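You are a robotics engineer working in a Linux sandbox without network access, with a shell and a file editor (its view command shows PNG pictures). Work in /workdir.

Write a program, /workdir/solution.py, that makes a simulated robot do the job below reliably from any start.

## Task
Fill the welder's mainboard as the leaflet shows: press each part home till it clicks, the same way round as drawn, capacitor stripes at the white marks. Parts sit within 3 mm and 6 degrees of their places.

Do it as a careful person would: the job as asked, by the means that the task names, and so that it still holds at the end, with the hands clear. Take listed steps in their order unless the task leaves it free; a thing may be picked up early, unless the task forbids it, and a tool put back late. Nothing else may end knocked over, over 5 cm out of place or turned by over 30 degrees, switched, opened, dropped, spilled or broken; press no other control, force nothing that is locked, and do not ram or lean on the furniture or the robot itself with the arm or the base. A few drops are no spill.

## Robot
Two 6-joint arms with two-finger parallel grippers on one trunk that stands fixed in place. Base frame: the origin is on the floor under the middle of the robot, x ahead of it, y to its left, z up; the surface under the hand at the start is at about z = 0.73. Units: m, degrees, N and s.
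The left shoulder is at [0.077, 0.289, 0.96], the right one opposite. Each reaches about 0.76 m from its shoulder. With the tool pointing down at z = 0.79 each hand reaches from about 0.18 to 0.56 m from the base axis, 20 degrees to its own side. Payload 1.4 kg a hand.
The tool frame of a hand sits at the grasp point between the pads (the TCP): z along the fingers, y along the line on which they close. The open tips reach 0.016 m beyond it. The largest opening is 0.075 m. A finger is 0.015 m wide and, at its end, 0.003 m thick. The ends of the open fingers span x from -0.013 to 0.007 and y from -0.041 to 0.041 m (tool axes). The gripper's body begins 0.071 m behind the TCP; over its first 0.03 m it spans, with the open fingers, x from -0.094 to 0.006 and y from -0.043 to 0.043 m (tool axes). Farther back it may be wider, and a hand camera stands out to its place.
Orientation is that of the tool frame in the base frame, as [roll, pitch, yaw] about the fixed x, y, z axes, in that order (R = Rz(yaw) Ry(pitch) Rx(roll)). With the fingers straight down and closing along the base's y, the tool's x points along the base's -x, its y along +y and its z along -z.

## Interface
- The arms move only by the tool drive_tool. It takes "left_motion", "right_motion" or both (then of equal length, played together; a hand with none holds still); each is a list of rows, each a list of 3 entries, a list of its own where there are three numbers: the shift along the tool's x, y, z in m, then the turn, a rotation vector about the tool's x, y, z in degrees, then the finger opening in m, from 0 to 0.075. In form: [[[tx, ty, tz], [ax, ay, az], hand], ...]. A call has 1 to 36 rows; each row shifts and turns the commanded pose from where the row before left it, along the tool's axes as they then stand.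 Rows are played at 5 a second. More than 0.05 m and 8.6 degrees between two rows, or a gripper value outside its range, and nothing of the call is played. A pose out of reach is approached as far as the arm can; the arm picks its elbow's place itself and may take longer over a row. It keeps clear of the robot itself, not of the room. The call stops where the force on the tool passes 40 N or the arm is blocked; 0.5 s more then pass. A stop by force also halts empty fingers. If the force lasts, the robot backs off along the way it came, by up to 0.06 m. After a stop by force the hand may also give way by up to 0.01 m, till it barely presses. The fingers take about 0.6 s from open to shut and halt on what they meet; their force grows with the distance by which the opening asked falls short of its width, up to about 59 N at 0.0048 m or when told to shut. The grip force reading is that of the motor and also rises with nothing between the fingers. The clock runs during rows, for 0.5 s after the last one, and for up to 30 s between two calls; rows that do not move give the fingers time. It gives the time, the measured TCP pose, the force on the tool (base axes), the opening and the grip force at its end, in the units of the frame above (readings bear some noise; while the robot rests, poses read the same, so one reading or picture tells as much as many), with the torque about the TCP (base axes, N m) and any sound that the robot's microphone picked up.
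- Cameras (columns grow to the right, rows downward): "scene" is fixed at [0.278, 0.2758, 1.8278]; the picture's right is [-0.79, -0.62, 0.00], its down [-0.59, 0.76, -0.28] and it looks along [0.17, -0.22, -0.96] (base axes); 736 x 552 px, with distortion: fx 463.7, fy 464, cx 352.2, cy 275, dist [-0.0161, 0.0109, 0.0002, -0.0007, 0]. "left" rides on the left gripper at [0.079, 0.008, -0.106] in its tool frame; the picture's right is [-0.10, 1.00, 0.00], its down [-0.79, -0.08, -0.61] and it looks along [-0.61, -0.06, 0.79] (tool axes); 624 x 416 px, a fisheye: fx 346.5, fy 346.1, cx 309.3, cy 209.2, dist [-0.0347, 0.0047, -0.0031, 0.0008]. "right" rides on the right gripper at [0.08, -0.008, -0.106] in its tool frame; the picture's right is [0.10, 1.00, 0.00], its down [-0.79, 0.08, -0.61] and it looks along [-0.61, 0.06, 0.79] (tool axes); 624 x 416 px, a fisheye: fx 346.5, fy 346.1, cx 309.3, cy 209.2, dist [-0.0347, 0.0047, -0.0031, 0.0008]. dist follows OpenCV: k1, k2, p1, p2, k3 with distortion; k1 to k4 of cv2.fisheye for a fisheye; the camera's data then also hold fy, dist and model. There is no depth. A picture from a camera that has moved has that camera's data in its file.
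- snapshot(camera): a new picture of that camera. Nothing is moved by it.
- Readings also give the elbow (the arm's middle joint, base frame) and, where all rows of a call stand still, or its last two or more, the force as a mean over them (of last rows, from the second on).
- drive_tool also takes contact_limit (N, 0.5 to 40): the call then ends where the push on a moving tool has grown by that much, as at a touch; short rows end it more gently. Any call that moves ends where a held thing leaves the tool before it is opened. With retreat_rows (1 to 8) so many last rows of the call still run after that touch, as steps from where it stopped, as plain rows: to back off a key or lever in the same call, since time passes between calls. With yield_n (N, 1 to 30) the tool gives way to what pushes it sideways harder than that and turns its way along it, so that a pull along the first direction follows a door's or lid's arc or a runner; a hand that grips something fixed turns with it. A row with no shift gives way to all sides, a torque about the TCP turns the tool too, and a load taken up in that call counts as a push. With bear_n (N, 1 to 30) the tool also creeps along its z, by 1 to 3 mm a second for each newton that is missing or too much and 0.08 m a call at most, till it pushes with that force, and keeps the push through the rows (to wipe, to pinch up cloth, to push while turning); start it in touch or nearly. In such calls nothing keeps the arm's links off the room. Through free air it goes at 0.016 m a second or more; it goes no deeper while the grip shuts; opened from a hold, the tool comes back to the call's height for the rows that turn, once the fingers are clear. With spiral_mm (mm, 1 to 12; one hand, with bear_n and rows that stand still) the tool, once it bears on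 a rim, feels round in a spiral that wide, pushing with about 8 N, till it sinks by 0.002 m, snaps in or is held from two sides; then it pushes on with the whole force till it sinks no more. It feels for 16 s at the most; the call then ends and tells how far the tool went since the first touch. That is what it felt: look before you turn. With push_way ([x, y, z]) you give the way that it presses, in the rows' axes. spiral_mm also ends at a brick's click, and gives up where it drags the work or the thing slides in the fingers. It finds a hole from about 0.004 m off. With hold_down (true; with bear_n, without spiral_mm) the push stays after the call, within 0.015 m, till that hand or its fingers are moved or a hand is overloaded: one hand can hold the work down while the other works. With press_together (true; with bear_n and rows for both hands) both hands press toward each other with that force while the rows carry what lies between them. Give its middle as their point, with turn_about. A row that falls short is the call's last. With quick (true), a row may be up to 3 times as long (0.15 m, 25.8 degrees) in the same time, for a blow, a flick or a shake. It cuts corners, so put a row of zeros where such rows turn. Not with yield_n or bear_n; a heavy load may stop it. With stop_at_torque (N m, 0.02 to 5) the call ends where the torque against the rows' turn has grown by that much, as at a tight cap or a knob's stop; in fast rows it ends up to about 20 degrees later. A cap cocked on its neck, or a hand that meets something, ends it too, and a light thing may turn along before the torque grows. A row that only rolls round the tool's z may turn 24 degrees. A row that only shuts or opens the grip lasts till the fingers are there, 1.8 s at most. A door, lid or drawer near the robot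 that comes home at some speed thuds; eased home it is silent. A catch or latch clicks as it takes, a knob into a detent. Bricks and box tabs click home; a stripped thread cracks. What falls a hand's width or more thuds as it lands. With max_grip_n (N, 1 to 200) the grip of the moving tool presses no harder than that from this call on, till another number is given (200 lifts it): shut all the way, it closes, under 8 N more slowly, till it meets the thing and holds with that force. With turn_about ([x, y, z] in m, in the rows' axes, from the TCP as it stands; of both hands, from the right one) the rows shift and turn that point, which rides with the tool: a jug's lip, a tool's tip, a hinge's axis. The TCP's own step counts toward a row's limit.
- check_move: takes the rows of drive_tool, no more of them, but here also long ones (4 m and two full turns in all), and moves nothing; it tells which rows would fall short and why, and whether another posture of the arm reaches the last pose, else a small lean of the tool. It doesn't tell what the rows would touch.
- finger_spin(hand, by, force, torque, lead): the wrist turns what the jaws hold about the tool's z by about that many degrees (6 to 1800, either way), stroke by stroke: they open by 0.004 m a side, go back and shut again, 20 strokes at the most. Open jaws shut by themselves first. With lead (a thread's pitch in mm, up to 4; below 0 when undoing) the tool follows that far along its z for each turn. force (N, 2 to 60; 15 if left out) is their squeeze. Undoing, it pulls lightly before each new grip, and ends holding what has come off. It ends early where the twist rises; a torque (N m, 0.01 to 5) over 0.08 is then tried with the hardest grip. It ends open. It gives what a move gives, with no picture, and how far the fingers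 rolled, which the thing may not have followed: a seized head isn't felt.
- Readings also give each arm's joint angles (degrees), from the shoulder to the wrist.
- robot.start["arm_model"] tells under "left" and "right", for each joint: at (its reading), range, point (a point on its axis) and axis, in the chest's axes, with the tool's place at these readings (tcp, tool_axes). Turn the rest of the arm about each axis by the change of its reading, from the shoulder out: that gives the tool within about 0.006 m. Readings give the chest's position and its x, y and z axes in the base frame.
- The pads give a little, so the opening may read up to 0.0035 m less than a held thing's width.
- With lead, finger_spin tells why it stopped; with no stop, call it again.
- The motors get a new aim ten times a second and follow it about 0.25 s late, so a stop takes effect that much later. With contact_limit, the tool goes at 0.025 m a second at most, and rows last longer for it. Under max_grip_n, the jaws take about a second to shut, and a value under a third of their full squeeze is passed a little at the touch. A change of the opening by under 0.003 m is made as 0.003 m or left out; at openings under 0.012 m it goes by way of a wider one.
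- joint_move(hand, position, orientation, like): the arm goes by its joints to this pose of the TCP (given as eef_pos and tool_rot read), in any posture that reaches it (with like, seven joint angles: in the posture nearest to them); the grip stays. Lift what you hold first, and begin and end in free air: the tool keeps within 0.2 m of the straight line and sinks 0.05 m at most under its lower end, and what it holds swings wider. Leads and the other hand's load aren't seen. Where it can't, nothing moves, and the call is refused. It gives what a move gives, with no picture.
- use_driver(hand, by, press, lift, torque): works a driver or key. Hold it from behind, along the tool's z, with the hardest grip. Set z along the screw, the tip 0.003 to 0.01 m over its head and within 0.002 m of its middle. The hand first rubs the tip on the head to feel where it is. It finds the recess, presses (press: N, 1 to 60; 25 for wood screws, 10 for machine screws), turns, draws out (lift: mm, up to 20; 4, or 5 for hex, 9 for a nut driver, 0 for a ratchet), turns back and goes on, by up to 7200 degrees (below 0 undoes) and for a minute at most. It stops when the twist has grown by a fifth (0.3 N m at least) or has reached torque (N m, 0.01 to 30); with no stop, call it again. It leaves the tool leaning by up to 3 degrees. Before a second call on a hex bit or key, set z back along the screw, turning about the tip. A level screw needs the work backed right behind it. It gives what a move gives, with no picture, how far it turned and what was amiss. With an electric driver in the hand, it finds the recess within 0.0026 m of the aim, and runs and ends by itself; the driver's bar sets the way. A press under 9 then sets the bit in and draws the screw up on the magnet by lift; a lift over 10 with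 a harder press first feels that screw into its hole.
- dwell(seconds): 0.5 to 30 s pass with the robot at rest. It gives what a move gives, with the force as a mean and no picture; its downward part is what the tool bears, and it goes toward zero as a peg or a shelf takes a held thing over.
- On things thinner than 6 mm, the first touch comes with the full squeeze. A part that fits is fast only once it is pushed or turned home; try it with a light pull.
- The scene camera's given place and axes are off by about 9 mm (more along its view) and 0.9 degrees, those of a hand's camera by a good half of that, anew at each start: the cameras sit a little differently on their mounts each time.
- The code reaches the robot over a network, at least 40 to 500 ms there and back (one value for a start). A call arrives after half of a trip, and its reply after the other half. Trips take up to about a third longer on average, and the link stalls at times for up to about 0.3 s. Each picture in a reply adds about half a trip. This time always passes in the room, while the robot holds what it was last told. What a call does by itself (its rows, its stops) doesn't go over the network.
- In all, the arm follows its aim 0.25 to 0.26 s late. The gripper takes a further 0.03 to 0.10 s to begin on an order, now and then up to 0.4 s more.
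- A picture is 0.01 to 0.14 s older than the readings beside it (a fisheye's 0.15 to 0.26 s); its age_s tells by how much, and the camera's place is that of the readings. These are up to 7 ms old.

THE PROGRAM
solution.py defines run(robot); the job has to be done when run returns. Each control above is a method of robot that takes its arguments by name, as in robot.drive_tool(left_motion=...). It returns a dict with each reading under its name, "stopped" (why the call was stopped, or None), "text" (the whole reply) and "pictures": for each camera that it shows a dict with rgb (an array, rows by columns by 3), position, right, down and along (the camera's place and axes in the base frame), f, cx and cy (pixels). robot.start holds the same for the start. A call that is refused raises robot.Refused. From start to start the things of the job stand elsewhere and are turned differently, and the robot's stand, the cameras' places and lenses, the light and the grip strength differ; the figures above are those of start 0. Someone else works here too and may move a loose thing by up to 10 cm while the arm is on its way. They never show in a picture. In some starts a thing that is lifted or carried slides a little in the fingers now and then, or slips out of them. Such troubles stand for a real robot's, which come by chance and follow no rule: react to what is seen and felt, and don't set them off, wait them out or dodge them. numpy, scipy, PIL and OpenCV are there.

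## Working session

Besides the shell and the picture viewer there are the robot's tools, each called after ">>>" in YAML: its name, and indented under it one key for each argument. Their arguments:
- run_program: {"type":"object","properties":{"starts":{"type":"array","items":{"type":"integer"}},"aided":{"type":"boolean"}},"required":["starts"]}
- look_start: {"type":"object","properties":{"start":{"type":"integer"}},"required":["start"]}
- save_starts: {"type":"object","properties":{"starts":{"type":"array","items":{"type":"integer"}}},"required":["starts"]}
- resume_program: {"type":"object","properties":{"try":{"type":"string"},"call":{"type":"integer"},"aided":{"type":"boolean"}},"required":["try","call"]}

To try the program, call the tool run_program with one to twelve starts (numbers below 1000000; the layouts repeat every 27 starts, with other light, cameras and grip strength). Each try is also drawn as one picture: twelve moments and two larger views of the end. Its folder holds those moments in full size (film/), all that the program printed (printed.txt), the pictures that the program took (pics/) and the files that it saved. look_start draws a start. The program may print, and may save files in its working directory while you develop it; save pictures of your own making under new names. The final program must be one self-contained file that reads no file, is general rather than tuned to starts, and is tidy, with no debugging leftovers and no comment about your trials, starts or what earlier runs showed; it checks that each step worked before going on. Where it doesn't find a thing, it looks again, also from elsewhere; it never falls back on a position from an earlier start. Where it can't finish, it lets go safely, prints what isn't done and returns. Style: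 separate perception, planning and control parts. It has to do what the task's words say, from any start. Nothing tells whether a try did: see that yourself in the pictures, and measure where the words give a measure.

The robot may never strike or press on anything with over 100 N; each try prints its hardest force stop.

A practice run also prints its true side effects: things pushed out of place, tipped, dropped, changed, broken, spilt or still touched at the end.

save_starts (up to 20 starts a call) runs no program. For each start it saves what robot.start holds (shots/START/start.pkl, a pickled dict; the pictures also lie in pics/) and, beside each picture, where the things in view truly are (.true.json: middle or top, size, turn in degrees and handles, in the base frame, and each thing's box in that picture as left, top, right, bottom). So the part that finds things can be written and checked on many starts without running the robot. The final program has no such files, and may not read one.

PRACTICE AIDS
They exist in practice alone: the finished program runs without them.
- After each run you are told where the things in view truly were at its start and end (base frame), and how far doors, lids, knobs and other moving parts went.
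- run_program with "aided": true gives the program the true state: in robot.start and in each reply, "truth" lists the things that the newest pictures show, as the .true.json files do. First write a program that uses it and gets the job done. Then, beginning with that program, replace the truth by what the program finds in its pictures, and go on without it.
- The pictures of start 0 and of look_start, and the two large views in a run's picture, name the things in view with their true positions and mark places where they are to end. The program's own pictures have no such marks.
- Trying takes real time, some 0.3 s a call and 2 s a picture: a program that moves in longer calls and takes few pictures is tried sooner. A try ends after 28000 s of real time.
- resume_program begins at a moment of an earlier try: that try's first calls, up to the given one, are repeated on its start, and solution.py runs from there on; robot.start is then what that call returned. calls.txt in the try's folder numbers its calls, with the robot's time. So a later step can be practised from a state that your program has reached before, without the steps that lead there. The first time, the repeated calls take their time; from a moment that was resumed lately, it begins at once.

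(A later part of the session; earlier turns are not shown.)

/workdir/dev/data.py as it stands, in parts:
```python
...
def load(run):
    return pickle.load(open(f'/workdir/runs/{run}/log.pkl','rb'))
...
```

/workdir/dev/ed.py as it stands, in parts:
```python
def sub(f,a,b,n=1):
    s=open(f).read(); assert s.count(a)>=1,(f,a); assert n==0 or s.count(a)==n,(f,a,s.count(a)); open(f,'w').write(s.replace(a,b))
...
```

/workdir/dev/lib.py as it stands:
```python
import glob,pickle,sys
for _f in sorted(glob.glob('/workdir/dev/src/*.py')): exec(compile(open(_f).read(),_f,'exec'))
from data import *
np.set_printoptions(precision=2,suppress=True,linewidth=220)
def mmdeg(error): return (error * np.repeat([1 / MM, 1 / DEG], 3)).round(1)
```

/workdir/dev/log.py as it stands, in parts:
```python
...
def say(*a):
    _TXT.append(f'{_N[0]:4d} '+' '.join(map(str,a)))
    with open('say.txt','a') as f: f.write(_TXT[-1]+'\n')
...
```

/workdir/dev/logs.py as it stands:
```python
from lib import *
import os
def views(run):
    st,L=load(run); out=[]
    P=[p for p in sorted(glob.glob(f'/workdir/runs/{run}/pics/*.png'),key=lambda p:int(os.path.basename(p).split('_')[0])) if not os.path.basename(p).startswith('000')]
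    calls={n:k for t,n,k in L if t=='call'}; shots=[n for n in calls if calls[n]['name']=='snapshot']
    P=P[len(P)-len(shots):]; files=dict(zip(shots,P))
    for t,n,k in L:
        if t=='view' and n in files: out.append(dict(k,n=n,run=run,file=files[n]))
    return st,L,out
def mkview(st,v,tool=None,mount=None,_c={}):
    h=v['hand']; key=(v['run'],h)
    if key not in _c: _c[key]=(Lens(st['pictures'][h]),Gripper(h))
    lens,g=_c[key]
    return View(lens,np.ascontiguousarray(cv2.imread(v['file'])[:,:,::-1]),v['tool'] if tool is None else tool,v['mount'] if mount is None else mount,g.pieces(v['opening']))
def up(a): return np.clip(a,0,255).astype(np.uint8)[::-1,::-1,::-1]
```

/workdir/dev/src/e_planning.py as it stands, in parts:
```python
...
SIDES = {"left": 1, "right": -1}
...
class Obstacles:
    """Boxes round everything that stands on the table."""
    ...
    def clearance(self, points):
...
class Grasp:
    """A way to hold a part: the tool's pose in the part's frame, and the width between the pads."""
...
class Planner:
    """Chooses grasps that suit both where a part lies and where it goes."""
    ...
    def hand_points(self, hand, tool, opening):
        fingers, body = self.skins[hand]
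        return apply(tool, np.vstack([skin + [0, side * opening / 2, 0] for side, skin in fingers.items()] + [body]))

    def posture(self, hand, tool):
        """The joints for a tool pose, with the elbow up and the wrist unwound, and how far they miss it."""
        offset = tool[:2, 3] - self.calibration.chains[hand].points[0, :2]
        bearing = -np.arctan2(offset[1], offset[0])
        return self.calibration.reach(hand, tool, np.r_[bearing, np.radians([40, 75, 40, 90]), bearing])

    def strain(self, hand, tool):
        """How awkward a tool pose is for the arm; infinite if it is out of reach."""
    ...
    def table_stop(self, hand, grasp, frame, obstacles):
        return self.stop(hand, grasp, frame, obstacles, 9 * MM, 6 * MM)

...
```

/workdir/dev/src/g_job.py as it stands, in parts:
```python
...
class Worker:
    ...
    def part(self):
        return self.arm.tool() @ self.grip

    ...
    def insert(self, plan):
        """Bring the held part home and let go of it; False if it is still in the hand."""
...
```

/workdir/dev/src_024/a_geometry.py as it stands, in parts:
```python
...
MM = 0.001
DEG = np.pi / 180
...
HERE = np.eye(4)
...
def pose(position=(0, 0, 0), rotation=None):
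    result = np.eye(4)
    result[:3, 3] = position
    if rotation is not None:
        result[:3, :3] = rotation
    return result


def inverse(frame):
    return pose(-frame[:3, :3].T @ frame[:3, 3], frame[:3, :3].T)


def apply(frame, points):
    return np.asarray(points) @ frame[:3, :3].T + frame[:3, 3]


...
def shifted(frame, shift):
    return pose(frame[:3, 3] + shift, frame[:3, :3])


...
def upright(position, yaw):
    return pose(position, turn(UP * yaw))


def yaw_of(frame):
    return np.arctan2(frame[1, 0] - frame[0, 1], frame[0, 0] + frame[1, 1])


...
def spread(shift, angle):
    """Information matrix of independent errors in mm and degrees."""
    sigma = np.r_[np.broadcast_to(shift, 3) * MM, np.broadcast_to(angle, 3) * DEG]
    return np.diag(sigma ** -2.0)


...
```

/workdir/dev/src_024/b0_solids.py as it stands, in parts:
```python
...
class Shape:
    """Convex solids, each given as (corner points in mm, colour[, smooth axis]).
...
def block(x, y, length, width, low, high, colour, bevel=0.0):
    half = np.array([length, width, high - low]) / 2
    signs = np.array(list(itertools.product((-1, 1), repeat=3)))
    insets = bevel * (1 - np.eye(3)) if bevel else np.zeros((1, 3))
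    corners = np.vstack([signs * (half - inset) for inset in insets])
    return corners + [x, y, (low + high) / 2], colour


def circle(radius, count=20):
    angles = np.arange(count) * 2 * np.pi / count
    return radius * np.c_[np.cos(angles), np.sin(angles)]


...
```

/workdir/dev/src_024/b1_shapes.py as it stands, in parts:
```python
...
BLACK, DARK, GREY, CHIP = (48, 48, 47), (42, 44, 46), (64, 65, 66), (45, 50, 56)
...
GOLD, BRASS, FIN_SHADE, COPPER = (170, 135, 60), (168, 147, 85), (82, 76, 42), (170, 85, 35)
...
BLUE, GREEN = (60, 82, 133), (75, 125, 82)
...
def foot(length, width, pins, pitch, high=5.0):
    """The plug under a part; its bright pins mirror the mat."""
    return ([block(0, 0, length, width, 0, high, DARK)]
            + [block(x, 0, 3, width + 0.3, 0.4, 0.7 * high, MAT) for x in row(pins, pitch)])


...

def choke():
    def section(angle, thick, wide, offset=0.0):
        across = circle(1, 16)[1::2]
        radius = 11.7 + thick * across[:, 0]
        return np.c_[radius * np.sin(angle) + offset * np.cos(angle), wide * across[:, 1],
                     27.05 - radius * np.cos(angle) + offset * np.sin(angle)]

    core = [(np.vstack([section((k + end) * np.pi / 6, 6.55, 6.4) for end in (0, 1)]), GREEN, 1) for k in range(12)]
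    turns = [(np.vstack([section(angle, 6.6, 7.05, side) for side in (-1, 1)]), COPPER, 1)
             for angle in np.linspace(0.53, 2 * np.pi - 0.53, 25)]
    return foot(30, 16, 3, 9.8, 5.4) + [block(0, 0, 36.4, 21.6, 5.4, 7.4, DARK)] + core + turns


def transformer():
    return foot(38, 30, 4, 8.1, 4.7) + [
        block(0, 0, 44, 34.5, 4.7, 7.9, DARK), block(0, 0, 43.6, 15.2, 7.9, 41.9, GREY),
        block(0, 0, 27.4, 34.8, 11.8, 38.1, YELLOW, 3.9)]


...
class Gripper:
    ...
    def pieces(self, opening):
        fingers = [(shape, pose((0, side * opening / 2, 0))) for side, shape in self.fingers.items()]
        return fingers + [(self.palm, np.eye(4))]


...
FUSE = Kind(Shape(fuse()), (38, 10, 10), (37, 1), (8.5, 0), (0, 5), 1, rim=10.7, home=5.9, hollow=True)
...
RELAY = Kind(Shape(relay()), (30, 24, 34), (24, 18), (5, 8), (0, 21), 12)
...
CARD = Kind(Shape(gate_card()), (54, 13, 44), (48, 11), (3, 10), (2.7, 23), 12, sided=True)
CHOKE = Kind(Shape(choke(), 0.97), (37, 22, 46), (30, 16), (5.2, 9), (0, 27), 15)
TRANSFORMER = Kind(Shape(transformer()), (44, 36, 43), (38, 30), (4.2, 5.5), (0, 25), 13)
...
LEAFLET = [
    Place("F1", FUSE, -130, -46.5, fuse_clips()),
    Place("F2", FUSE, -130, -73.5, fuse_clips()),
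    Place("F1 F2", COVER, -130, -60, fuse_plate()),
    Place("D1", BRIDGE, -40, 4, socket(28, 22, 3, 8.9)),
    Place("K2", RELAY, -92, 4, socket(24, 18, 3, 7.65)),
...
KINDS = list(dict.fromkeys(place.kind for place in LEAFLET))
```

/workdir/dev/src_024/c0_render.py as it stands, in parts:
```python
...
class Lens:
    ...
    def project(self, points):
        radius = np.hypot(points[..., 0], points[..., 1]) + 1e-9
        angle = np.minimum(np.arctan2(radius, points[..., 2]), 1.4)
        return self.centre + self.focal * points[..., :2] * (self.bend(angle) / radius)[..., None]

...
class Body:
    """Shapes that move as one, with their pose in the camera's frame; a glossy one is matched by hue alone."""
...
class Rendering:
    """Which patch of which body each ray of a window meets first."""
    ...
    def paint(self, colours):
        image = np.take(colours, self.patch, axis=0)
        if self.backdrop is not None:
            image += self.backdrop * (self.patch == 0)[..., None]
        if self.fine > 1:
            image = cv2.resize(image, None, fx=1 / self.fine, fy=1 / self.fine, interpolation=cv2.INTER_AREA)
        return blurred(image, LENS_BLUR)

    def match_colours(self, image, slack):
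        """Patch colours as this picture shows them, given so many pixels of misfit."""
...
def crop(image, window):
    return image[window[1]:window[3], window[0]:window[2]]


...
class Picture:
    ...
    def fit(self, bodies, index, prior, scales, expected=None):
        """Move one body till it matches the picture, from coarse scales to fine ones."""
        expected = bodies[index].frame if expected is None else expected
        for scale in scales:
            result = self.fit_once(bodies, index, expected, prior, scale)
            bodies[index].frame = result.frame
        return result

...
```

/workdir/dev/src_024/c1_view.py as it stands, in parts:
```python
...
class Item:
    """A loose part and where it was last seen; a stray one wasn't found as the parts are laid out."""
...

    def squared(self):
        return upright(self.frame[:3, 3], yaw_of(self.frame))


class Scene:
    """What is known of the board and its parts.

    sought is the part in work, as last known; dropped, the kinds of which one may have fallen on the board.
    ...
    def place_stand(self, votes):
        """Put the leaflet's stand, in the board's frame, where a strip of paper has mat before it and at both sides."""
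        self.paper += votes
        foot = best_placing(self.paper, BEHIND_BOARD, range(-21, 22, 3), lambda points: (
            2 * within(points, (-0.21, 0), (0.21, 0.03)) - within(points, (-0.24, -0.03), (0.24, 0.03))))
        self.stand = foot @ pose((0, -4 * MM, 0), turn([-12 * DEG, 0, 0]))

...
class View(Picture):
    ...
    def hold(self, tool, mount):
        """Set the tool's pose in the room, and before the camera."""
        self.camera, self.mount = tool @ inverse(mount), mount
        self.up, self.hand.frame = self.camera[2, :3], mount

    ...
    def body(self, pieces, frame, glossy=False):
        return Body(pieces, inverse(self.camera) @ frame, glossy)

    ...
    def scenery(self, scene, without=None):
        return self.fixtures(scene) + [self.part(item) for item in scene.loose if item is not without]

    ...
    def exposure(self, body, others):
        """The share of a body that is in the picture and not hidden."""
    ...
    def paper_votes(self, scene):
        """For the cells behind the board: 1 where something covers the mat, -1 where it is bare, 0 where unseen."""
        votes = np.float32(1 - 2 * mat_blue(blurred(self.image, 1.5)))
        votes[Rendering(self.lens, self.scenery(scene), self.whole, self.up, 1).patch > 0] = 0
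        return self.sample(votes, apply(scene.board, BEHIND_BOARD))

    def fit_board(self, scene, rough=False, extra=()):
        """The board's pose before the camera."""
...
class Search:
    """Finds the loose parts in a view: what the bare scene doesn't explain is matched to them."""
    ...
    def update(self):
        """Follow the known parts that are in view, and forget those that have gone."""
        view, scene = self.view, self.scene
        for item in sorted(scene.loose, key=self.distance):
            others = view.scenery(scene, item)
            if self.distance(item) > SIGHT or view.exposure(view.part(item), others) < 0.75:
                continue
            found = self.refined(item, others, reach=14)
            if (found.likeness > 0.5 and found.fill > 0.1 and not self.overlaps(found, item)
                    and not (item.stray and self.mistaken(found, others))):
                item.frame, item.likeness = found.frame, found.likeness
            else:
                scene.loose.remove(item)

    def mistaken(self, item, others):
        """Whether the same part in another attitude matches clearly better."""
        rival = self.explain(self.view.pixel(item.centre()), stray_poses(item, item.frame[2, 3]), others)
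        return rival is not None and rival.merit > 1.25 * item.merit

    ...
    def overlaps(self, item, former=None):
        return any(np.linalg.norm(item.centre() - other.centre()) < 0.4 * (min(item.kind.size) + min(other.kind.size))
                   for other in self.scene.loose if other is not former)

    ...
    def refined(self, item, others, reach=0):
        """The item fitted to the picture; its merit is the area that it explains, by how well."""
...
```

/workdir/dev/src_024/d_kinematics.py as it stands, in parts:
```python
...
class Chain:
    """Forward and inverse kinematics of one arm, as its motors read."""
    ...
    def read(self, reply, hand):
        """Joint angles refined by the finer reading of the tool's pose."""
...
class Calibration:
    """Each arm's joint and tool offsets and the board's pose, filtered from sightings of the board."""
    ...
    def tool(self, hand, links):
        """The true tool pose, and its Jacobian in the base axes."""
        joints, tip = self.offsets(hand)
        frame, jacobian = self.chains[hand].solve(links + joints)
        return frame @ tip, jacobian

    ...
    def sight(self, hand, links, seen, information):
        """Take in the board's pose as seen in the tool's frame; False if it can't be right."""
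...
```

```bash
cd /workdir/dev; cat > lk.py <<'E'
from ov import *
import re
rng=np.random.default_rng(0); out=[]
for run in sys.argv[2:]:
    st,L,V=views(run); byn={v['n']:v for v in V}
    downs=[(n,k) for t,n,k in L if t=='down']; obsv=[(n,k) for t,n,k in L if t=='observe']
    lay=[k for t,n,k in L if t=='layout'][0]
    for l in open(f'/workdir/runs/{run}/say.txt'):
        w_=l.split()
        if len(w_)<3 or w_[1]!='look' or w_[2]!='True': continue
        n=int(w_[0]); d=[k for m,k in downs if n<m<n+5]
        if not d or n not in byn: continue
        d=d[0]; kind=[x for K in KINDS for x in K.stances if x.name==d['kind']][0]
        if kind not in (CHOKE,RELAY,FUSE) and rng.random()<.75: continue
        o=[k for m,k in obsv if m>n]
        if not o: continue
        sc=Scene(); sc.board=o[0]['sboard']; sc.filled=[LEAFLET[i] for i in o[0]['filled']]; sc.stand=pose((0,.2,-.03))
        w=mkview(st,byn[n]); S=Search(w,sc); fr=upright(d['frame'][:3,3],yaw_of(d['frame']))
        res=[]
        for dist in (0,.02,.03,.05):
            a=rng.random()*6.28; it=Item(kind,shifted(fr,[dist*np.cos(a),dist*np.sin(a),0]))
            if dist: it.frame=it.frame@upright(0,rng.normal()*.3)
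            oth=w.scenery(sc)
            if w.exposure(w.part(it),oth)<.75: continue
            f=S.refined(it,oth,reach=14)
            l2=w.fit([w.part(f)]+oth,0,spread(.1,.1),(2,)).likeness
            out.append((run,n,kind.name,dist,float(f.likeness),float(l2),float(f.fill),np.linalg.norm(f.frame[:2,3]-fr[:2,3])))
pickle.dump(out,open(sys.argv[1],'wb'))
E
export OMP_NUM_THREADS=1 OPENBLAS_NUM_THREADS=1; cd ../runs; A=$(ls -d 025_* 022_start34); B=$(ls -d 024_*); cd ../dev; time (python3 lk.py /tmp/lk1.pkl $A & python3 lk.py /tmp/lk2.pkl $B; wait)
cat > lk2.py <<'E'
import pickle,numpy as np
np.set_printoptions(precision=2,suppress=True,linewidth=200)
D=sum((pickle.load(open(f'/tmp/lk{i}.pkl','rb')) for i in (1,2)),[])
for k in sorted({d[2] for d in D}):
    P=np.array([d[4:7] for d in D if d[2]==k and d[3]==0]); N=np.array([d[4:7] for d in D if d[2]==k and d[7]>.008 and d[3]>0])
    print(k,len(P),'pos min',P.min(0),'p10',np.percentile(P,10,axis=0),'med',np.median(P,0),'| neg',len(N),'max',N.max(0) if len(N) else '','p90',np.percentile(N,90,axis=0) if len(N) else '')
print('worst pos'); [print(d[:3],np.array(d[4:])) for d in sorted([d for d in D if d[3]==0],key=lambda d:d[4]+d[6])[:15]]
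print('best neg'); [print(d[:4],np.array(d[4:])) for d in sorted([d for d in D if d[7]>.008 and d[3]>0],key=lambda d:-d[4]-d[6])[:25]]
E
python3 lk2.py
```

```text
bridge 7 pos min [0.89 0.96 0.67] p10 [0.9  0.97 0.69] med [0.94 0.97 0.72] | neg 20 max [ 0.77  0.64 -0.16] p90 [ 0.66  0.56 -0.21]
capacitor 21 pos min [0.84 0.86 0.54] p10 [0.88 0.91 0.56] med [0.93 0.96 0.79] | neg 49 max [0.98 0.8  0.19] p90 [ 0.7   0.71 -0.1 ]
card 14 pos min [0.9  0.93 0.59] p10 [0.91 0.94 0.62] med [0.94 0.96 0.66] | neg 40 max [0.68 0.62 0.2 ] p90 [0.38 0.47 0.  ]
choke 24 pos min [0.5  0.54 0.44] p10 [0.57 0.58 0.47] med [0.62 0.66 0.5 ] | neg 67 max [0.5  0.44 0.14] p90 [ 0.34  0.29 -0.28]
cover 8 pos min [0.83 0.82 0.77] p10 [0.86 0.86 0.81] med [0.94 0.96 0.85] | neg 21 max [0.61 0.69 0.6 ] p90 [0.58 0.62 0.45]
fuse 56 pos min [0.66 0.88 0.59] p10 [0.77 0.92 0.64] med [0.87 0.96 0.68] | neg 143 max [0.97 0.95 0.77] p90 [ 0.78  0.82 -0.4 ]
heat_sink 17 pos min [0.89 0.77 0.45] p10 [0.94 0.87 0.54] med [0.97 0.92 0.63] | neg 43 max [0.53 0.59 0.42] p90 [ 0.37  0.33 -0.06]
relay 53 pos min [0.76 0.66 0.14] p10 [0.84 0.81 0.28] med [0.89 0.85 0.69] | neg 147 max [0.86 0.8  0.66] p90 [0.64 0.65 0.14]
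snubber 16 pos min [0.71 0.88 0.7 ] p10 [0.84 0.91 0.71] med [0.88 0.93 0.74] | neg 47 max [0.86 0.93 0.43] p90 [0.67 0.7  0.18]
terminal_2 4 pos min [0.92 0.97 0.68] p10 [0.92 0.97 0.68] med [0.94 0.97 0.69] | neg 11 max [0.58 0.77 0.19] p90 [ 0.51  0.48 -0.04]
terminal_4 7 pos min [0.81 0.95 0.74] p10 [0.83 0.95 0.74] med [0.86 0.96 0.75] | neg 20 max [0.7  0.76 0.45] p90 [0.69 0.62 0.17]
transformer 8 pos min [0.76 0.82 0.57] p10 [0.82 0.87 0.61] med [0.93 0.95 0.69] | neg 22 max [0.4  0.52 0.07] p90 [ 0.3   0.37 -0.1 ]
worst pos
('025_start108', 538, 'choke') [0.57 0.62 0.44 0.  ]
('022_start34', 526, 'choke') [0.5  0.54 0.51 0.  ]
('025_start91', 181, 'relay') [0.88 0.89 0.14 0.  ]
('025_start115', 530, 'choke') [0.54 0.65 0.51 0.  ]
('024_start88', 622, 'choke') [0.57 0.65 0.5  0.  ]
('025_start109', 205, 'relay') [0.86 0.85 0.22 0.  ]
('024_start82', 192, 'relay') [0.87 0.87 0.22 0.  ]
('024_start89', 468, 'choke') [0.59 0.56 0.51 0.  ]
('025_start99', 483, 'choke') [0.62 0.63 0.48 0.  ]
('024_start83', 196, 'relay') [0.82 0.87 0.28 0.  ]
('024_start85', 528, 'choke') [0.63 0.67 0.48 0.  ]
('025_start91', 485, 'choke') [0.62 0.56 0.49 0.  ]
('024_start94', 478, 'choke') [0.62 0.73 0.5  0.  ]
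('024_start85', 236, 'relay') [0.91 0.92 0.21 0.  ]
('024_start81', 464, 'choke') [0.62 0.65 0.5  0.  ]
best neg
('024_start95', 83, 'fuse', 0.03) [0.83 0.91 0.77 0.04]
('024_start95', 83, 'fuse', 0.05) [0.73 0.89 0.73 0.05]
('024_start81', 233, 'terminal_4', 0.02) [0.7  0.74 0.45 0.01]
('025_start108', 176, 'cover', 0.02) [0.53 0.56 0.6  0.01]
('025_start92', 251, 'terminal_4', 0.02) [0.68 0.76 0.42 0.01]
('024_start90', 43, 'fuse', 0.02) [0.75 0.87 0.34 0.01]
('024_start85', 150, 'cover', 0.02) [0.56 0.61 0.47 0.01]
('024_start88', 346, 'snubber', 0.02) [0.59 0.56 0.43 0.01]
('025_start99', 102, 'cover', 0.02) [0.61 0.69 0.39 0.02]
('025_start109', 174, 'relay', 0.02) [0.32 0.46 0.66 0.01]
('025_start92', 187, 'relay', 0.02) [0.6  0.55 0.37 0.01]
('025_start115', 159, 'relay', 0.02) [0.6  0.53 0.37 0.01]
('025_start96', 165, 'relay', 0.02) [0.68 0.56 0.29 0.01]
('025_start91', 373, 'heat_sink', 0.03) [0.53 0.59 0.42 0.04]
('025_start93', 107, 'cover', 0.02) [0.58 0.67 0.37 0.01]
('024_start97', 43, 'fuse', 0.02) [0.59 0.8  0.35 0.01]
('024_start89', 73, 'fuse', 0.02) [0.58 0.74 0.31 0.01]
('024_start82', 163, 'relay', 0.02) [0.52 0.55 0.35 0.01]
('024_start95', 43, 'fuse', 0.03) [0.54 0.79 0.3  0.01]
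('024_start82', 226, 'terminal_4', 0.03) [0.7  0.6  0.14 0.02]
('024_start90', 98, 'cover', 0.02) [0.59 0.62 0.22 0.02]
('024_start85', 206, 'relay', 0.02) [0.62 0.57 0.18 0.01]
('025_start109', 326, 'snubber', 0.02) [0.53 0.55 0.26 0.01]
('024_start98', 306, 'terminal_2', 0.05) [0.58 0.77 0.19 0.06]
('024_start81', 233, 'terminal_4', 0.03) [0.64 0.59 0.12 0.02]
real	1m15.105s
user	2m21.718s
sys	0m2.339s
```

```bash
cd /workdir/dev; cat > m11.py <<'E'
from ov import *
ims=[]
for run,n in (('025_start108',540),('025_start108',542),('022_start34',528),('025_start115',532),('025_start91',487),('024_start94',482)):
    st,L,V=views(run); byn={v['n']:v for v in V}
    m,d=min([(m,k) for t,m,k in L if t=='down'],key=lambda x:abs(x[0]-n))
    w=mkview(st,byn[m]); b=[w.body(CHOKE.pieces,d['frame']),w.hand]
    c=w.lens.project(apply(b[0].frame,CHOKE.middle)).astype(int); half=np.array([60,70]); c=np.clip(c,half,w.lens.size-half); win=np.r_[c-half,c+half]
    r=Rendering(w.lens,b,win,w.up,2); im=crop(w.image,win); mod=r.paint(r.match_colours(im,1))
    g=lambda a:cv2.resize(up(255*(np.clip(a,0,255)/255)**.7),None,fx=3,fy=3,interpolation=cv2.INTER_CUBIC)
    ims.append(np.vstack([g(im),g(mod)]))
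cv2.imwrite('/tmp/a.png',np.hstack(ims))
E
python3 m11.py; cd ../runs; cat 02[245]_*/say.txt | awk '/PLAN/{p=$3} p=="L1" && $2=="down"{print $NF}' | sort -n | head -20 | tr '\n' ' '
```

```text
0.47 0.51 0.52 0.53 0.53 0.54 0.56 0.56 0.58 0.59 0.59 0.59 0.6 0.61 0.61 0.61 0.61 0.62 0.62 0.63 
```

View /tmp/a.png

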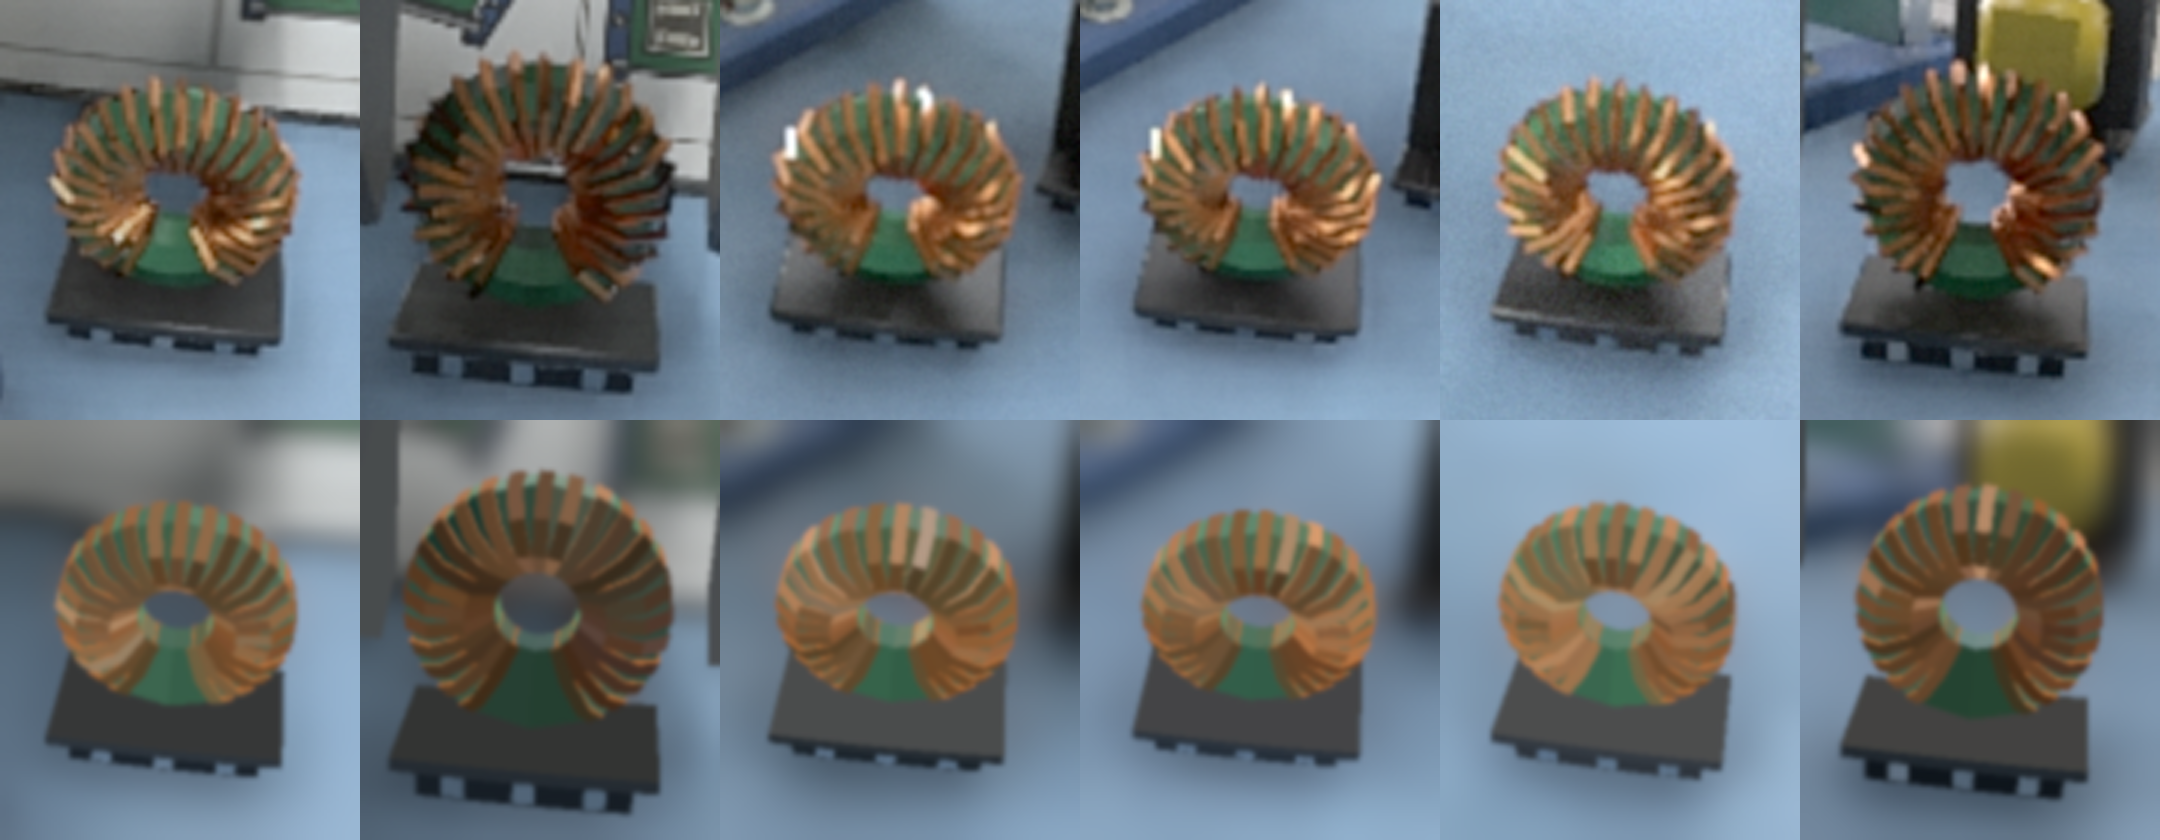

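```bash
cd /workdir/dev; cat > ck.py <<'E'
from ov import *
import time
def load_views():
    out=[]
    for run in sorted(glob.glob('/workdir/runs/02[45]_*')):
        run=os.path.basename(run); st,L,V=views(run); byn={v['n']:v for v in V}
        ds=[(m,k) for t,m,k in L if t=='down' and k['kind']=='choke']
        if not ds: continue
        m,d=ds[len(out)%2] if len(ds)>1 else ds[0]
        w=mkview(st,byn[m]); out.append([w,inverse(w.camera)@d['frame']])
    return out
def shape(p,N,M):
    R,zc,ct,cw,tt,tw,hw,a0,sl,ph,bl,bw,bz=p
    def pts(angle,rad,y,off=0.):
        return np.c_[rad*np.sin(angle)+off*np.cos(angle),y,zc-rad*np.cos(angle)+off*np.sin(angle)]
    ac=circle(1,16)[1::2]
    core=[(np.vstack([pts((k+e)*np.pi/6,R+ct*ac[:,0],cw*ac[:,1]) for e in (0,1)]),GREEN,1) for k in range(12)]
    t=(np.arange(M)+ph)*2*np.pi/M
    turns=[(np.vstack([pts(a+sl*np.sin(t),R+tt*np.cos(t),tw*np.sin(t),s*hw) for s in (-1,1)]),COPPER,1) for a in np.linspace(a0,2*np.pi-a0,N)]
    return Shape(foot(29.1,15.5,3,9.5,5.24)+[block(0,0,bl,bw,5.24,bz,DARK)]+core+turns)
def score(W,sh,keep=False,scales=(1.5,1)):
    ls=[]
    for x in W:
        w,f=x; fit=w.fit([Body([(sh,HERE)],f),w.hand],0,spread(3,2),scales); ls.append(fit.likeness)
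        if keep: x[1]=fit.frame
    return np.mean(ls)
P0=np.array([11.35,26.24,6.35,6.2,6.4,6.84,.97,.53,0,.5,35.3,20.95,7.18])
if __name__=='__main__':
    W=load_views()[::2]; t=time.time(); print(len(W),score(W,CHOKE.pieces[0][0],True),score(W,shape(P0,25,8)),time.time()-t)
    M=int(sys.argv[1])
    for N in (22,23,24,25,26,27):
      for ph in (0,.5):
        r=[]
        for sl in (-.05,0,.05):
            p=P0.copy(); p[[2,3,4,5,6,8,9]]=5.8,5.8,7.2,7.2,.7,sl,ph
            r.append(round(float(score(W,shape(p,N,M))),3))
        print(M,N,ph,r,flush=True)
E
export OMP_NUM_THREADS=1 OPENBLAS_NUM_THREADS=1; time (python3 ck.py 6 > /tmp/c6.txt & python3 ck.py 8 > /tmp/c8.txt; wait); paste /tmp/c6.txt /tmp/c8.txt
```

```text
12 0.67042524 0.66776013 0.9531137943267822	12 0.67042524 0.66776013 0.8856420516967773
6 22 0 [0.616, 0.639, 0.648]	8 22 0 [0.591, 0.617, 0.626]
6 22 0.5 [0.573, 0.588, 0.596]	8 22 0.5 [0.571, 0.605, 0.612]
6 23 0 [0.635, 0.657, 0.668]	8 23 0 [0.628, 0.665, 0.681]
6 23 0.5 [0.61, 0.656, 0.673]	8 23 0.5 [0.594, 0.648, 0.674]
6 24 0 [0.626, 0.601, 0.608]	8 24 0 [0.589, 0.568, 0.572]
6 24 0.5 [0.548, 0.545, 0.553]	8 24 0.5 [0.566, 0.552, 0.549]
6 25 0 [0.664, 0.695, 0.7]	8 25 0 [0.649, 0.676, 0.676]
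6 25 0.5 [0.611, 0.64, 0.646]	8 25 0.5 [0.61, 0.646, 0.658]
6 26 0 [0.612, 0.613, 0.63]	8 26 0 [0.574, 0.593, 0.621]
6 26 0.5 [0.558, 0.599, 0.612]	8 26 0.5 [0.545, 0.592, 0.619]
6 27 0 [0.616, 0.623, 0.632]	8 27 0 [0.613, 0.61, 0.612]
6 27 0.5 [0.608, 0.582, 0.584]	8 27 0.5 [0.594, 0.574, 0.588]
real	0m25.830s
user	0m48.260s
sys	0m1.452s
```

```bash
cd /workdir/dev; cat > ck2.py <<'E'
from ck import *
W=load_views()
for N,M in eval(sys.argv[1]):
    p=P0.copy(); p[[2,3,4,5,6,8,9]]=5.8,5.8,7.2,7.2,.7,.04,0
    if N==23: p[7]=.6
    step=np.array([.4,.5,.4,.4,.4,.4,.15,.04,.02,.15,.4,.4,.3]); score(W,shape(p,N,M),True); best=score(W,shape(p,N,M),True)
    for it in range(6):
        for i in range(len(p)):
            for s in (1,-1):
                q=p.copy(); q[i]+=s*step[i]; v=score(W,shape(q,N,M),scales=(1,))
                if v>best: p,best=q,v; step[i]*=s; break
            else: step[i]*=.6
        best=score(W,shape(p,N,M),True,scales=(1,))
    print(N,M,round(float(best),3),p.round(3).tolist(),flush=True)
E
export OMP_NUM_THREADS=1 OPENBLAS_NUM_THREADS=1; time (python3 ck2.py "[(25,6),(23,6),(25,4)]" > /tmp/c6.txt & python3 ck2.py "[(25,8),(23,8),(25,5)]" > /tmp/c8.txt; wait); cat /tmp/c6.txt /tmp/c8.txt
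```

```text
25 6 0.728 [11.35, 25.632, 5.748, 5.8, 6.8, 6.8, 0.754, 0.466, 0.06, -0.09, 35.156, 20.95, 7.36]
23 6 0.726 [11.35, 25.452, 5.81, 5.8, 6.8, 7.44, 0.668, 0.663, 0.063, -0.15, 35.47, 21.42, 7.18]
25 4 0.674 [11.51, 25.632, 5.8, 5.56, 7.142, 8.0, 0.582, 0.45, 0.1, 0.0, 35.7, 21.35, 7.18]
25 8 0.748 [11.35, 25.08, 6.04, 5.988, 6.714, 6.416, 0.7, 0.477, 0.052, -0.3, 35.22, 21.27, 7.072]
23 8 0.748 [11.002, 25.24, 6.148, 5.944, 6.627, 6.314, 0.739, 0.656, 0.052, -0.354, 34.532, 21.094, 7.06]
25 5 0.717 [11.606, 25.74, 5.56, 5.896, 6.8, 7.456, 0.7, 0.442, 0.067, 0.06, 35.86, 21.19, 7.396]
real	3m41.782s
user	7m11.190s
sys	0m1.287s
```

```bash
cd /workdir/dev; cat > ck3.py <<'E'
import ck
from ck import *
def shape(p,N,M):
    R,zc,ct,cw,tt,tw,hw,a0,sl,ph,bl,bw,bz=p
    def pts(angle,rad,y,off=0.):
        return np.c_[rad*np.sin(angle)+off*np.cos(angle),y,zc-rad*np.cos(angle)+off*np.sin(angle)]
    ac=circle(1,16)[1::2]
    core=[(np.vstack([pts((k+e)*np.pi/6,R+ct*ac[:,0],cw*ac[:,1]) for e in (0,1)]),GREEN,1) for k in range(12)]
    pitch=(2*np.pi-2*a0)/N; turns=[]
    for h in range(2*N):
        t=(h*M/2+np.arange(M//2+1))*2*np.pi/M; a=a0+t*pitch/2/np.pi; t=t+ph
        turns.append((np.vstack([pts(a,R+tt*np.cos(t),tw*np.sin(t),s*hw) for s in (-1,1)]),COPPER,1))
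    return Shape(foot(29.1,15.5,3,9.5,5.24)+[block(0,0,bl,bw,5.24,bz,DARK)]+core+turns)
if __name__=='__main__':
    W=load_views()[::2]; M=int(sys.argv[1])
    score(W,ck.shape([11.35, 25.08, 6.04, 5.988, 6.714, 6.416, 0.7, 0.477, 0.052, -0.3, 35.22, 21.27, 7.072],25,8),True)
    for N in (22,23,24,25,26):
      for ph in (0,np.pi):
        print(M,N,round(ph),[round(float(score(W,shape([11.3, 25.2, 6., 5.95, 6.75, 6.6, 0.7, a0, 0, ph, 35.22, 21.27, 7.072],N,M))),3) for a0 in (.35,.42,.5,.58)],flush=True)
E
export OMP_NUM_THREADS=1 OPENBLAS_NUM_THREADS=1; time (python3 ck3.py 6 > /tmp/c6.txt & python3 ck3.py 8 > /tmp/c8.txt; wait); paste /tmp/c6.txt /tmp/c8.txt
```

```text
6 22 0 [0.618, 0.624, 0.643, 0.687]	8 22 0 [0.645, 0.659, 0.67, 0.692]
6 22 3 [0.625, 0.643, 0.653, 0.644]	8 22 3 [0.64, 0.645, 0.648, 0.63]
6 23 0 [0.647, 0.652, 0.623, 0.583]	8 23 0 [0.647, 0.643, 0.619, 0.621]
6 23 3 [0.628, 0.665, 0.707, 0.719]	8 23 3 [0.661, 0.679, 0.705, 0.72]
6 24 0 [0.686, 0.715, 0.716, 0.684]	8 24 0 [0.693, 0.716, 0.718, 0.686]
6 24 3 [0.637, 0.59, 0.588, 0.609]	8 24 3 [0.626, 0.616, 0.624, 0.644]
6 25 0 [0.583, 0.591, 0.619, 0.628]	8 25 0 [0.62, 0.63, 0.649, 0.637]
6 25 3 [0.714, 0.702, 0.679, 0.641]	8 25 3 [0.716, 0.707, 0.68, 0.659]
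6 26 0 [0.684, 0.668, 0.631, 0.609]	8 26 0 [0.689, 0.674, 0.657, 0.644]
6 26 3 [0.599, 0.621, 0.625, 0.622]	8 26 3 [0.637, 0.646, 0.638, 0.631]
real	0m26.728s
user	0m49.889s
sys	0m1.468s
```

```bash
cd /workdir/dev; python3 - <<'E'
from ed import *
s=open('src/b1_shapes.py').read()
a=s.index('def choke():'); b=s.index('def transformer():')
s=s[:a]+'''def choke():
    def section(angle, thick, wide, offset=0.0, slant=0.0):
        around = (np.arange(8) - 0.3) * np.pi / 4
        angle, radius = angle + slant * np.sin(around), 11.35 + thick * np.cos(around)
        return np.c_[radius * np.sin(angle) + offset * np.cos(angle), wide * np.sin(around),
                     25.2 - radius * np.cos(angle) + offset * np.sin(angle)]

    core = [(np.vstack([section((k + end) * np.pi / 6, 6, 6) for end in (0, 1)]), GREEN, 1) for k in range(12)]
    turns = [(np.vstack([section(angle, 6.75, 6.5, side, 0.052) for side in (-0.7, 0.7)]), COPPER, 1)
             for angle in np.linspace(0.48, 2 * np.pi - 0.48, 25)]
    return foot(29.1, 15.5, 3, 9.5, 5.2) + [block(0, 0, 35.2, 21.2, 5.2, 7.1, DARK)] + core + turns


'''+s[b:]
s=s.replace("Shape(choke(), 0.97)","Shape(choke())")
open('src/b1_shapes.py','w').write(s)
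sub('src/c1_view.py','''    def squared(self):
        return upright(self.frame[:3, 3], yaw_of(self.frame))
''','''    def squared(self):
        return upright(self.frame[:3, 3], yaw_of(self.frame))

    def shows(self):
        """Whether its edges and its colours match fairly, or one of them well: shadow turns a white part grey."""
        return (self.likeness > 0.5 and self.fill > 0.1) or self.likeness + self.fill > 0.8
''')
sub('src/c1_view.py','''            if (found.likeness > 0.5 and found.fill > 0.1 and not self.overlaps(found, item)
                    and not (item.stray and self.mistaken(found, others))):
''','''            if found.shows() and not self.overlaps(found, item) and not (item.stray and self.mistaken(found, others)):
''')
sub('src/c1_view.py','rival.merit > 1.25 * item.merit','rival.merit > 1.25 * item.merit + 25')
E
cat > ck4.py <<'E'
from ck import *
W=load_views(); print(score(W,CHOKE.pieces[0][0],True),score(W,CHOKE.pieces[0][0],True))
E
python3 ck4.py; cat pl7.py | head -3; grep -n "def reach" -A28 src/d_kinematics.py
```

```text
0.7428091 0.7402877
from logs import *
import time
for run in sys.argv[1:]:
40:    def reach(self, goal, joints):
41-        """Joints nearest to the goal pose, and how far they miss it."""
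42-        weight = np.array([1, 1, 1, 0.3, 0.3, 0.3])
43-        for _ in range(30):
44-            frame, jacobian = self.solve(joints)
45-            error = weight * pose_error(frame, goal)
46-            free = np.ones(6, bool)
47-            for _ in range(2):
48-                usable = weight[:, None] * jacobian * free
49-                step = np.linalg.solve(usable.T @ usable + 1e-5 * np.eye(6), usable.T @ error)
50-                free &= np.where(step > 0, joints < self.limits[1], joints > self.limits[0])
51-                if free.all():
52-                    break
53-            step *= min(1.0, 0.4 / max(np.abs(step).max(), 1e-9))
54-            moved = np.clip(joints + step, *self.limits)
55-            if np.abs(moved - joints).max() < 1e-5:
56-                break
57-            joints = moved
58-        return joints, np.linalg.norm(error)
59-
60-    def read(self, reply, hand):
61-        """Joint angles refined by the finer reading of the tool's pose."""
62-        joints = np.radians(reply[hand + "_joint angles"])[JOINTS]
63-        frame, jacobian = self.solve(joints)
64-        error = pose_error(frame, read_pose(reply, hand))
65-        weight = spread(0.08, 0.05)
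66-        normal = jacobian.T @ weight @ jacobian + np.eye(6) / (0.04 * DEG) ** 2
67-        return joints + np.linalg.solve(normal, jacobian.T @ weight @ error)
68-
--
106:    def reach(self, hand, goal, links):
107-        joints, tip = self.offsets(hand)
108-        reached, miss = self.chains[hand].reach(goal @ inverse(tip), links + joints)
109-        return reached - joints, miss
110-
111-    def sight(self, hand, links, seen, information):
112-        """Take in the board's pose as seen in the tool's frame; False if it can't be right."""
113-        if self.board is None:
114-            found = self.tool(hand, links)[0] @ seen
115-            self.board = upright((*found[:2, 3], TABLE + BOARD_HEIGHT), yaw_of(found))
116-        tool, jacobian = self.tool(hand, links)
117-        error = step_between(tool @ seen, self.board)
118-        lever = adjoint(inverse(seen))
119-        slope = np.zeros((6, 30))
120-        slope[:, self.slots[hand]] = -lever @ np.c_[adjoint(pose(rotation=tool[:3, :3].T)) @ jacobian, np.eye(6)]
121-        slope[:, 24:] = np.eye(6)
122-        noise = 4 * np.linalg.inv(information + spread(50, 20)) + lever @ np.linalg.inv(spread(0.7, 0.15)) @ lever.T
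123-        weight = np.linalg.inv(slope @ self.covariance @ slope.T + noise)
124-        if error @ weight @ error > 100:
125-            return False
126-        gain = self.covariance @ slope.T @ weight
127-        step = -gain @ error
128-        self.state += step
129-        self.board = self.board @ step_pose(step[24:])
130-        self.covariance -= gain @ slope @ self.covariance
131-        return True
```

```bash
cd /workdir/dev; cat > pl9.py <<'E'
from logs import *
run='025_start81'; st,L,V=views(run)
lay=[(n,k) for t,n,k in L if t=='layout'][0]; sc=Scene(); sc.board=lay[1]['board']
cal=Calibration({h:Chain(st,h) for h in SIDES})
for i,v in enumerate(V):
    if v['n']>lay[0]: break
    w=mkview(st,v); fit=w.fit_board(sc,rough=True)
    if fit.likeness<.55: continue
    cal.sight(v['hand'],v['links'],inverse(w.mount)@fit.frame,fit.information)
    w.hold(sc.board@inverse(fit.frame)@w.mount,w.mount); sc.place_stand(w.paper_votes(sc))
print(cal.board[:3,3],sc.board[:3,3],(sc.board@sc.stand)[:3,3],yaw_of(sc.board@sc.stand)/DEG)
sc.filled=LEAFLET[:14]
it=Item(CHOKE,upright((.662,-.184,.728),-89*DEG)); sc.loose=[it,Item(TRANSFORMER,upright((.535,-.226,.728),-78*DEG))]
pl=Planner(cal,sc); ob=Obstacles(sc,[it])
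for tips in (15,20,25):
  for h in (90,):
    for tilt in (20,25,30,35,40,45,50,55,60):
        g=Grasp(CHOKE,h*DEG,tilt*DEG,tips*MM); tool=it.frame@g.tool
        links,miss=pl.posture('right',tool); pts=pl.hand_points('right',tool,g.width)
        print(tips,h,tilt,'miss',round(miss/MM,1),'links',(links/DEG).round(),'strain',round(pl.strain('right',tool),1),'floor',round(((pts[:,2]-.07*np.linalg.norm(pts-tool[:3,3],axis=1)).min()-.728)/MM,1),'clear',round(ob.clearance(pts)/MM,1),round(pl.table_stop('right',g,it.frame,ob).cost,1))
pickle.dump((cal.state,sc.board,sc.stand),open('/tmp/s81.pkl','wb'))
E
python3 pl9.py; python3 - <<'E'
import sys; sys.path.insert(0,'/workdir/dev')
from logs import *
st,L,V=views('025_start81'); ims=[up(mkview(st,min(V,key=lambda v:abs(v['n']-n))).image) for n in (485,489)]
st,L,V=views('025_start108'); ims+=[up(mkview(st,min(V,key=lambda v:abs(v['n']-n))).image) for n in (538,542)]
cv2.imwrite('/tmp/a.png',np.vstack([np.hstack(ims[:2]),np.hstack(ims[2:])]))
E
```

```text
[0.53 0.03 0.76] [0.53 0.03 0.76] [ 0.73 -0.08  0.73] -92.06467894850721
15 90 20 miss 32.9 links [11. 81. 24. 53. 95.  8.] strain inf floor 13.1 clear 13.6 inf
15 90 25 miss 16.5 links [11. 81. 24. 50. 95.  8.] strain inf floor 13.1 clear 12.1 inf
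15 90 30 miss 0.4 links [11. 81. 24. 47. 96.  8.] strain inf floor 13.1 clear 10.7 inf
15 90 35 miss 0.0 links [12. 71. 47. 30. 97.  8.] strain 2.1 floor 13.1 clear 6.8 10.2
15 90 40 miss 0.0 links [12. 66. 59. 17. 98.  7.] strain 0.0 floor 13.1 clear -5.4 inf
15 90 45 miss 0.0 links [12. 63. 69.  6. 99.  7.] strain 0.0 floor 13.1 clear -9.1 inf
15 90 50 miss 0.0 links [ 12.  61.  76.  -4. 100.   6.] strain 0.0 floor 3.1 clear -11.0 inf
15 90 55 miss 0.0 links [ 13.  60.  82. -14. 101.   6.] strain 0.0 floor -9.4 clear -11.1 inf
15 90 60 miss 0.0 links [ 13.  60.  87. -24. 102.   5.] strain 0.0 floor -21.7 clear -9.1 inf
20 90 20 miss 31.7 links [11. 80. 24. 54. 95.  8.] strain inf floor 18.1 clear 13.8 inf
20 90 25 miss 15.0 links [11. 80. 24. 51. 96.  8.] strain inf floor 18.1 clear 12.2 inf
20 90 30 miss 0.0 links [11. 79. 28. 45. 96.  8.] strain inf floor 18.1 clear 10.6 inf
20 90 35 miss 0.0 links [12. 69. 49. 29. 97.  8.] strain 1.3 floor 18.1 clear 9.2 4.0
20 90 40 miss 0.0 links [12. 65. 62. 17. 98.  7.] strain 0.0 floor 18.1 clear -0.4 inf
20 90 45 miss 0.0 links [12. 61. 71.  6. 99.  7.] strain 0.0 floor 18.1 clear -7.7 inf
20 90 50 miss 0.0 links [ 13.  59.  79.  -5. 100.   6.] strain 0.0 floor 8.1 clear -9.0 inf
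20 90 55 miss 0.0 links [ 13.  58.  85. -15. 101.   6.] strain 0.0 floor -4.4 clear -10.6 inf
20 90 60 miss 0.0 links [ 13.  58.  90. -25. 102.   5.] strain 0.0 floor -16.7 clear -11.3 inf
25 90 20 miss 31.5 links [11. 80. 24. 55. 95.  8.] strain inf floor 23.1 clear 14.9 inf
25 90 25 miss 14.6 links [11. 80. 24. 52. 96.  8.] strain inf floor 23.1 clear 13.4 inf
25 90 30 miss 0.0 links [11. 78. 30. 45. 97.  8.] strain inf floor 23.1 clear 12.0 inf
25 90 35 miss 0.0 links [12. 69. 50. 29. 97.  8.] strain 1.0 floor 23.1 clear 10.7 2.8
25 90 40 miss 0.0 links [12. 64. 62. 17. 98.  7.] strain 0.0 floor 23.1 clear 4.6 21.4
25 90 45 miss 0.0 links [12. 60. 72.  6. 99.  7.] strain 0.0 floor 23.1 clear -2.7 inf
25 90 50 miss 0.0 links [ 13.  58.  80.  -5. 100.   6.] strain 0.0 floor 13.1 clear -8.5 inf
25 90 55 miss 0.0 links [ 13.  57.  86. -15. 101.   6.] strain 0.0 floor 0.6 clear -9.2 inf
25 90 60 miss 0.0 links [ 13.  57.  91. -25. 102.   5.] strain 0.0 floor -11.7 clear -10.6 inf
```

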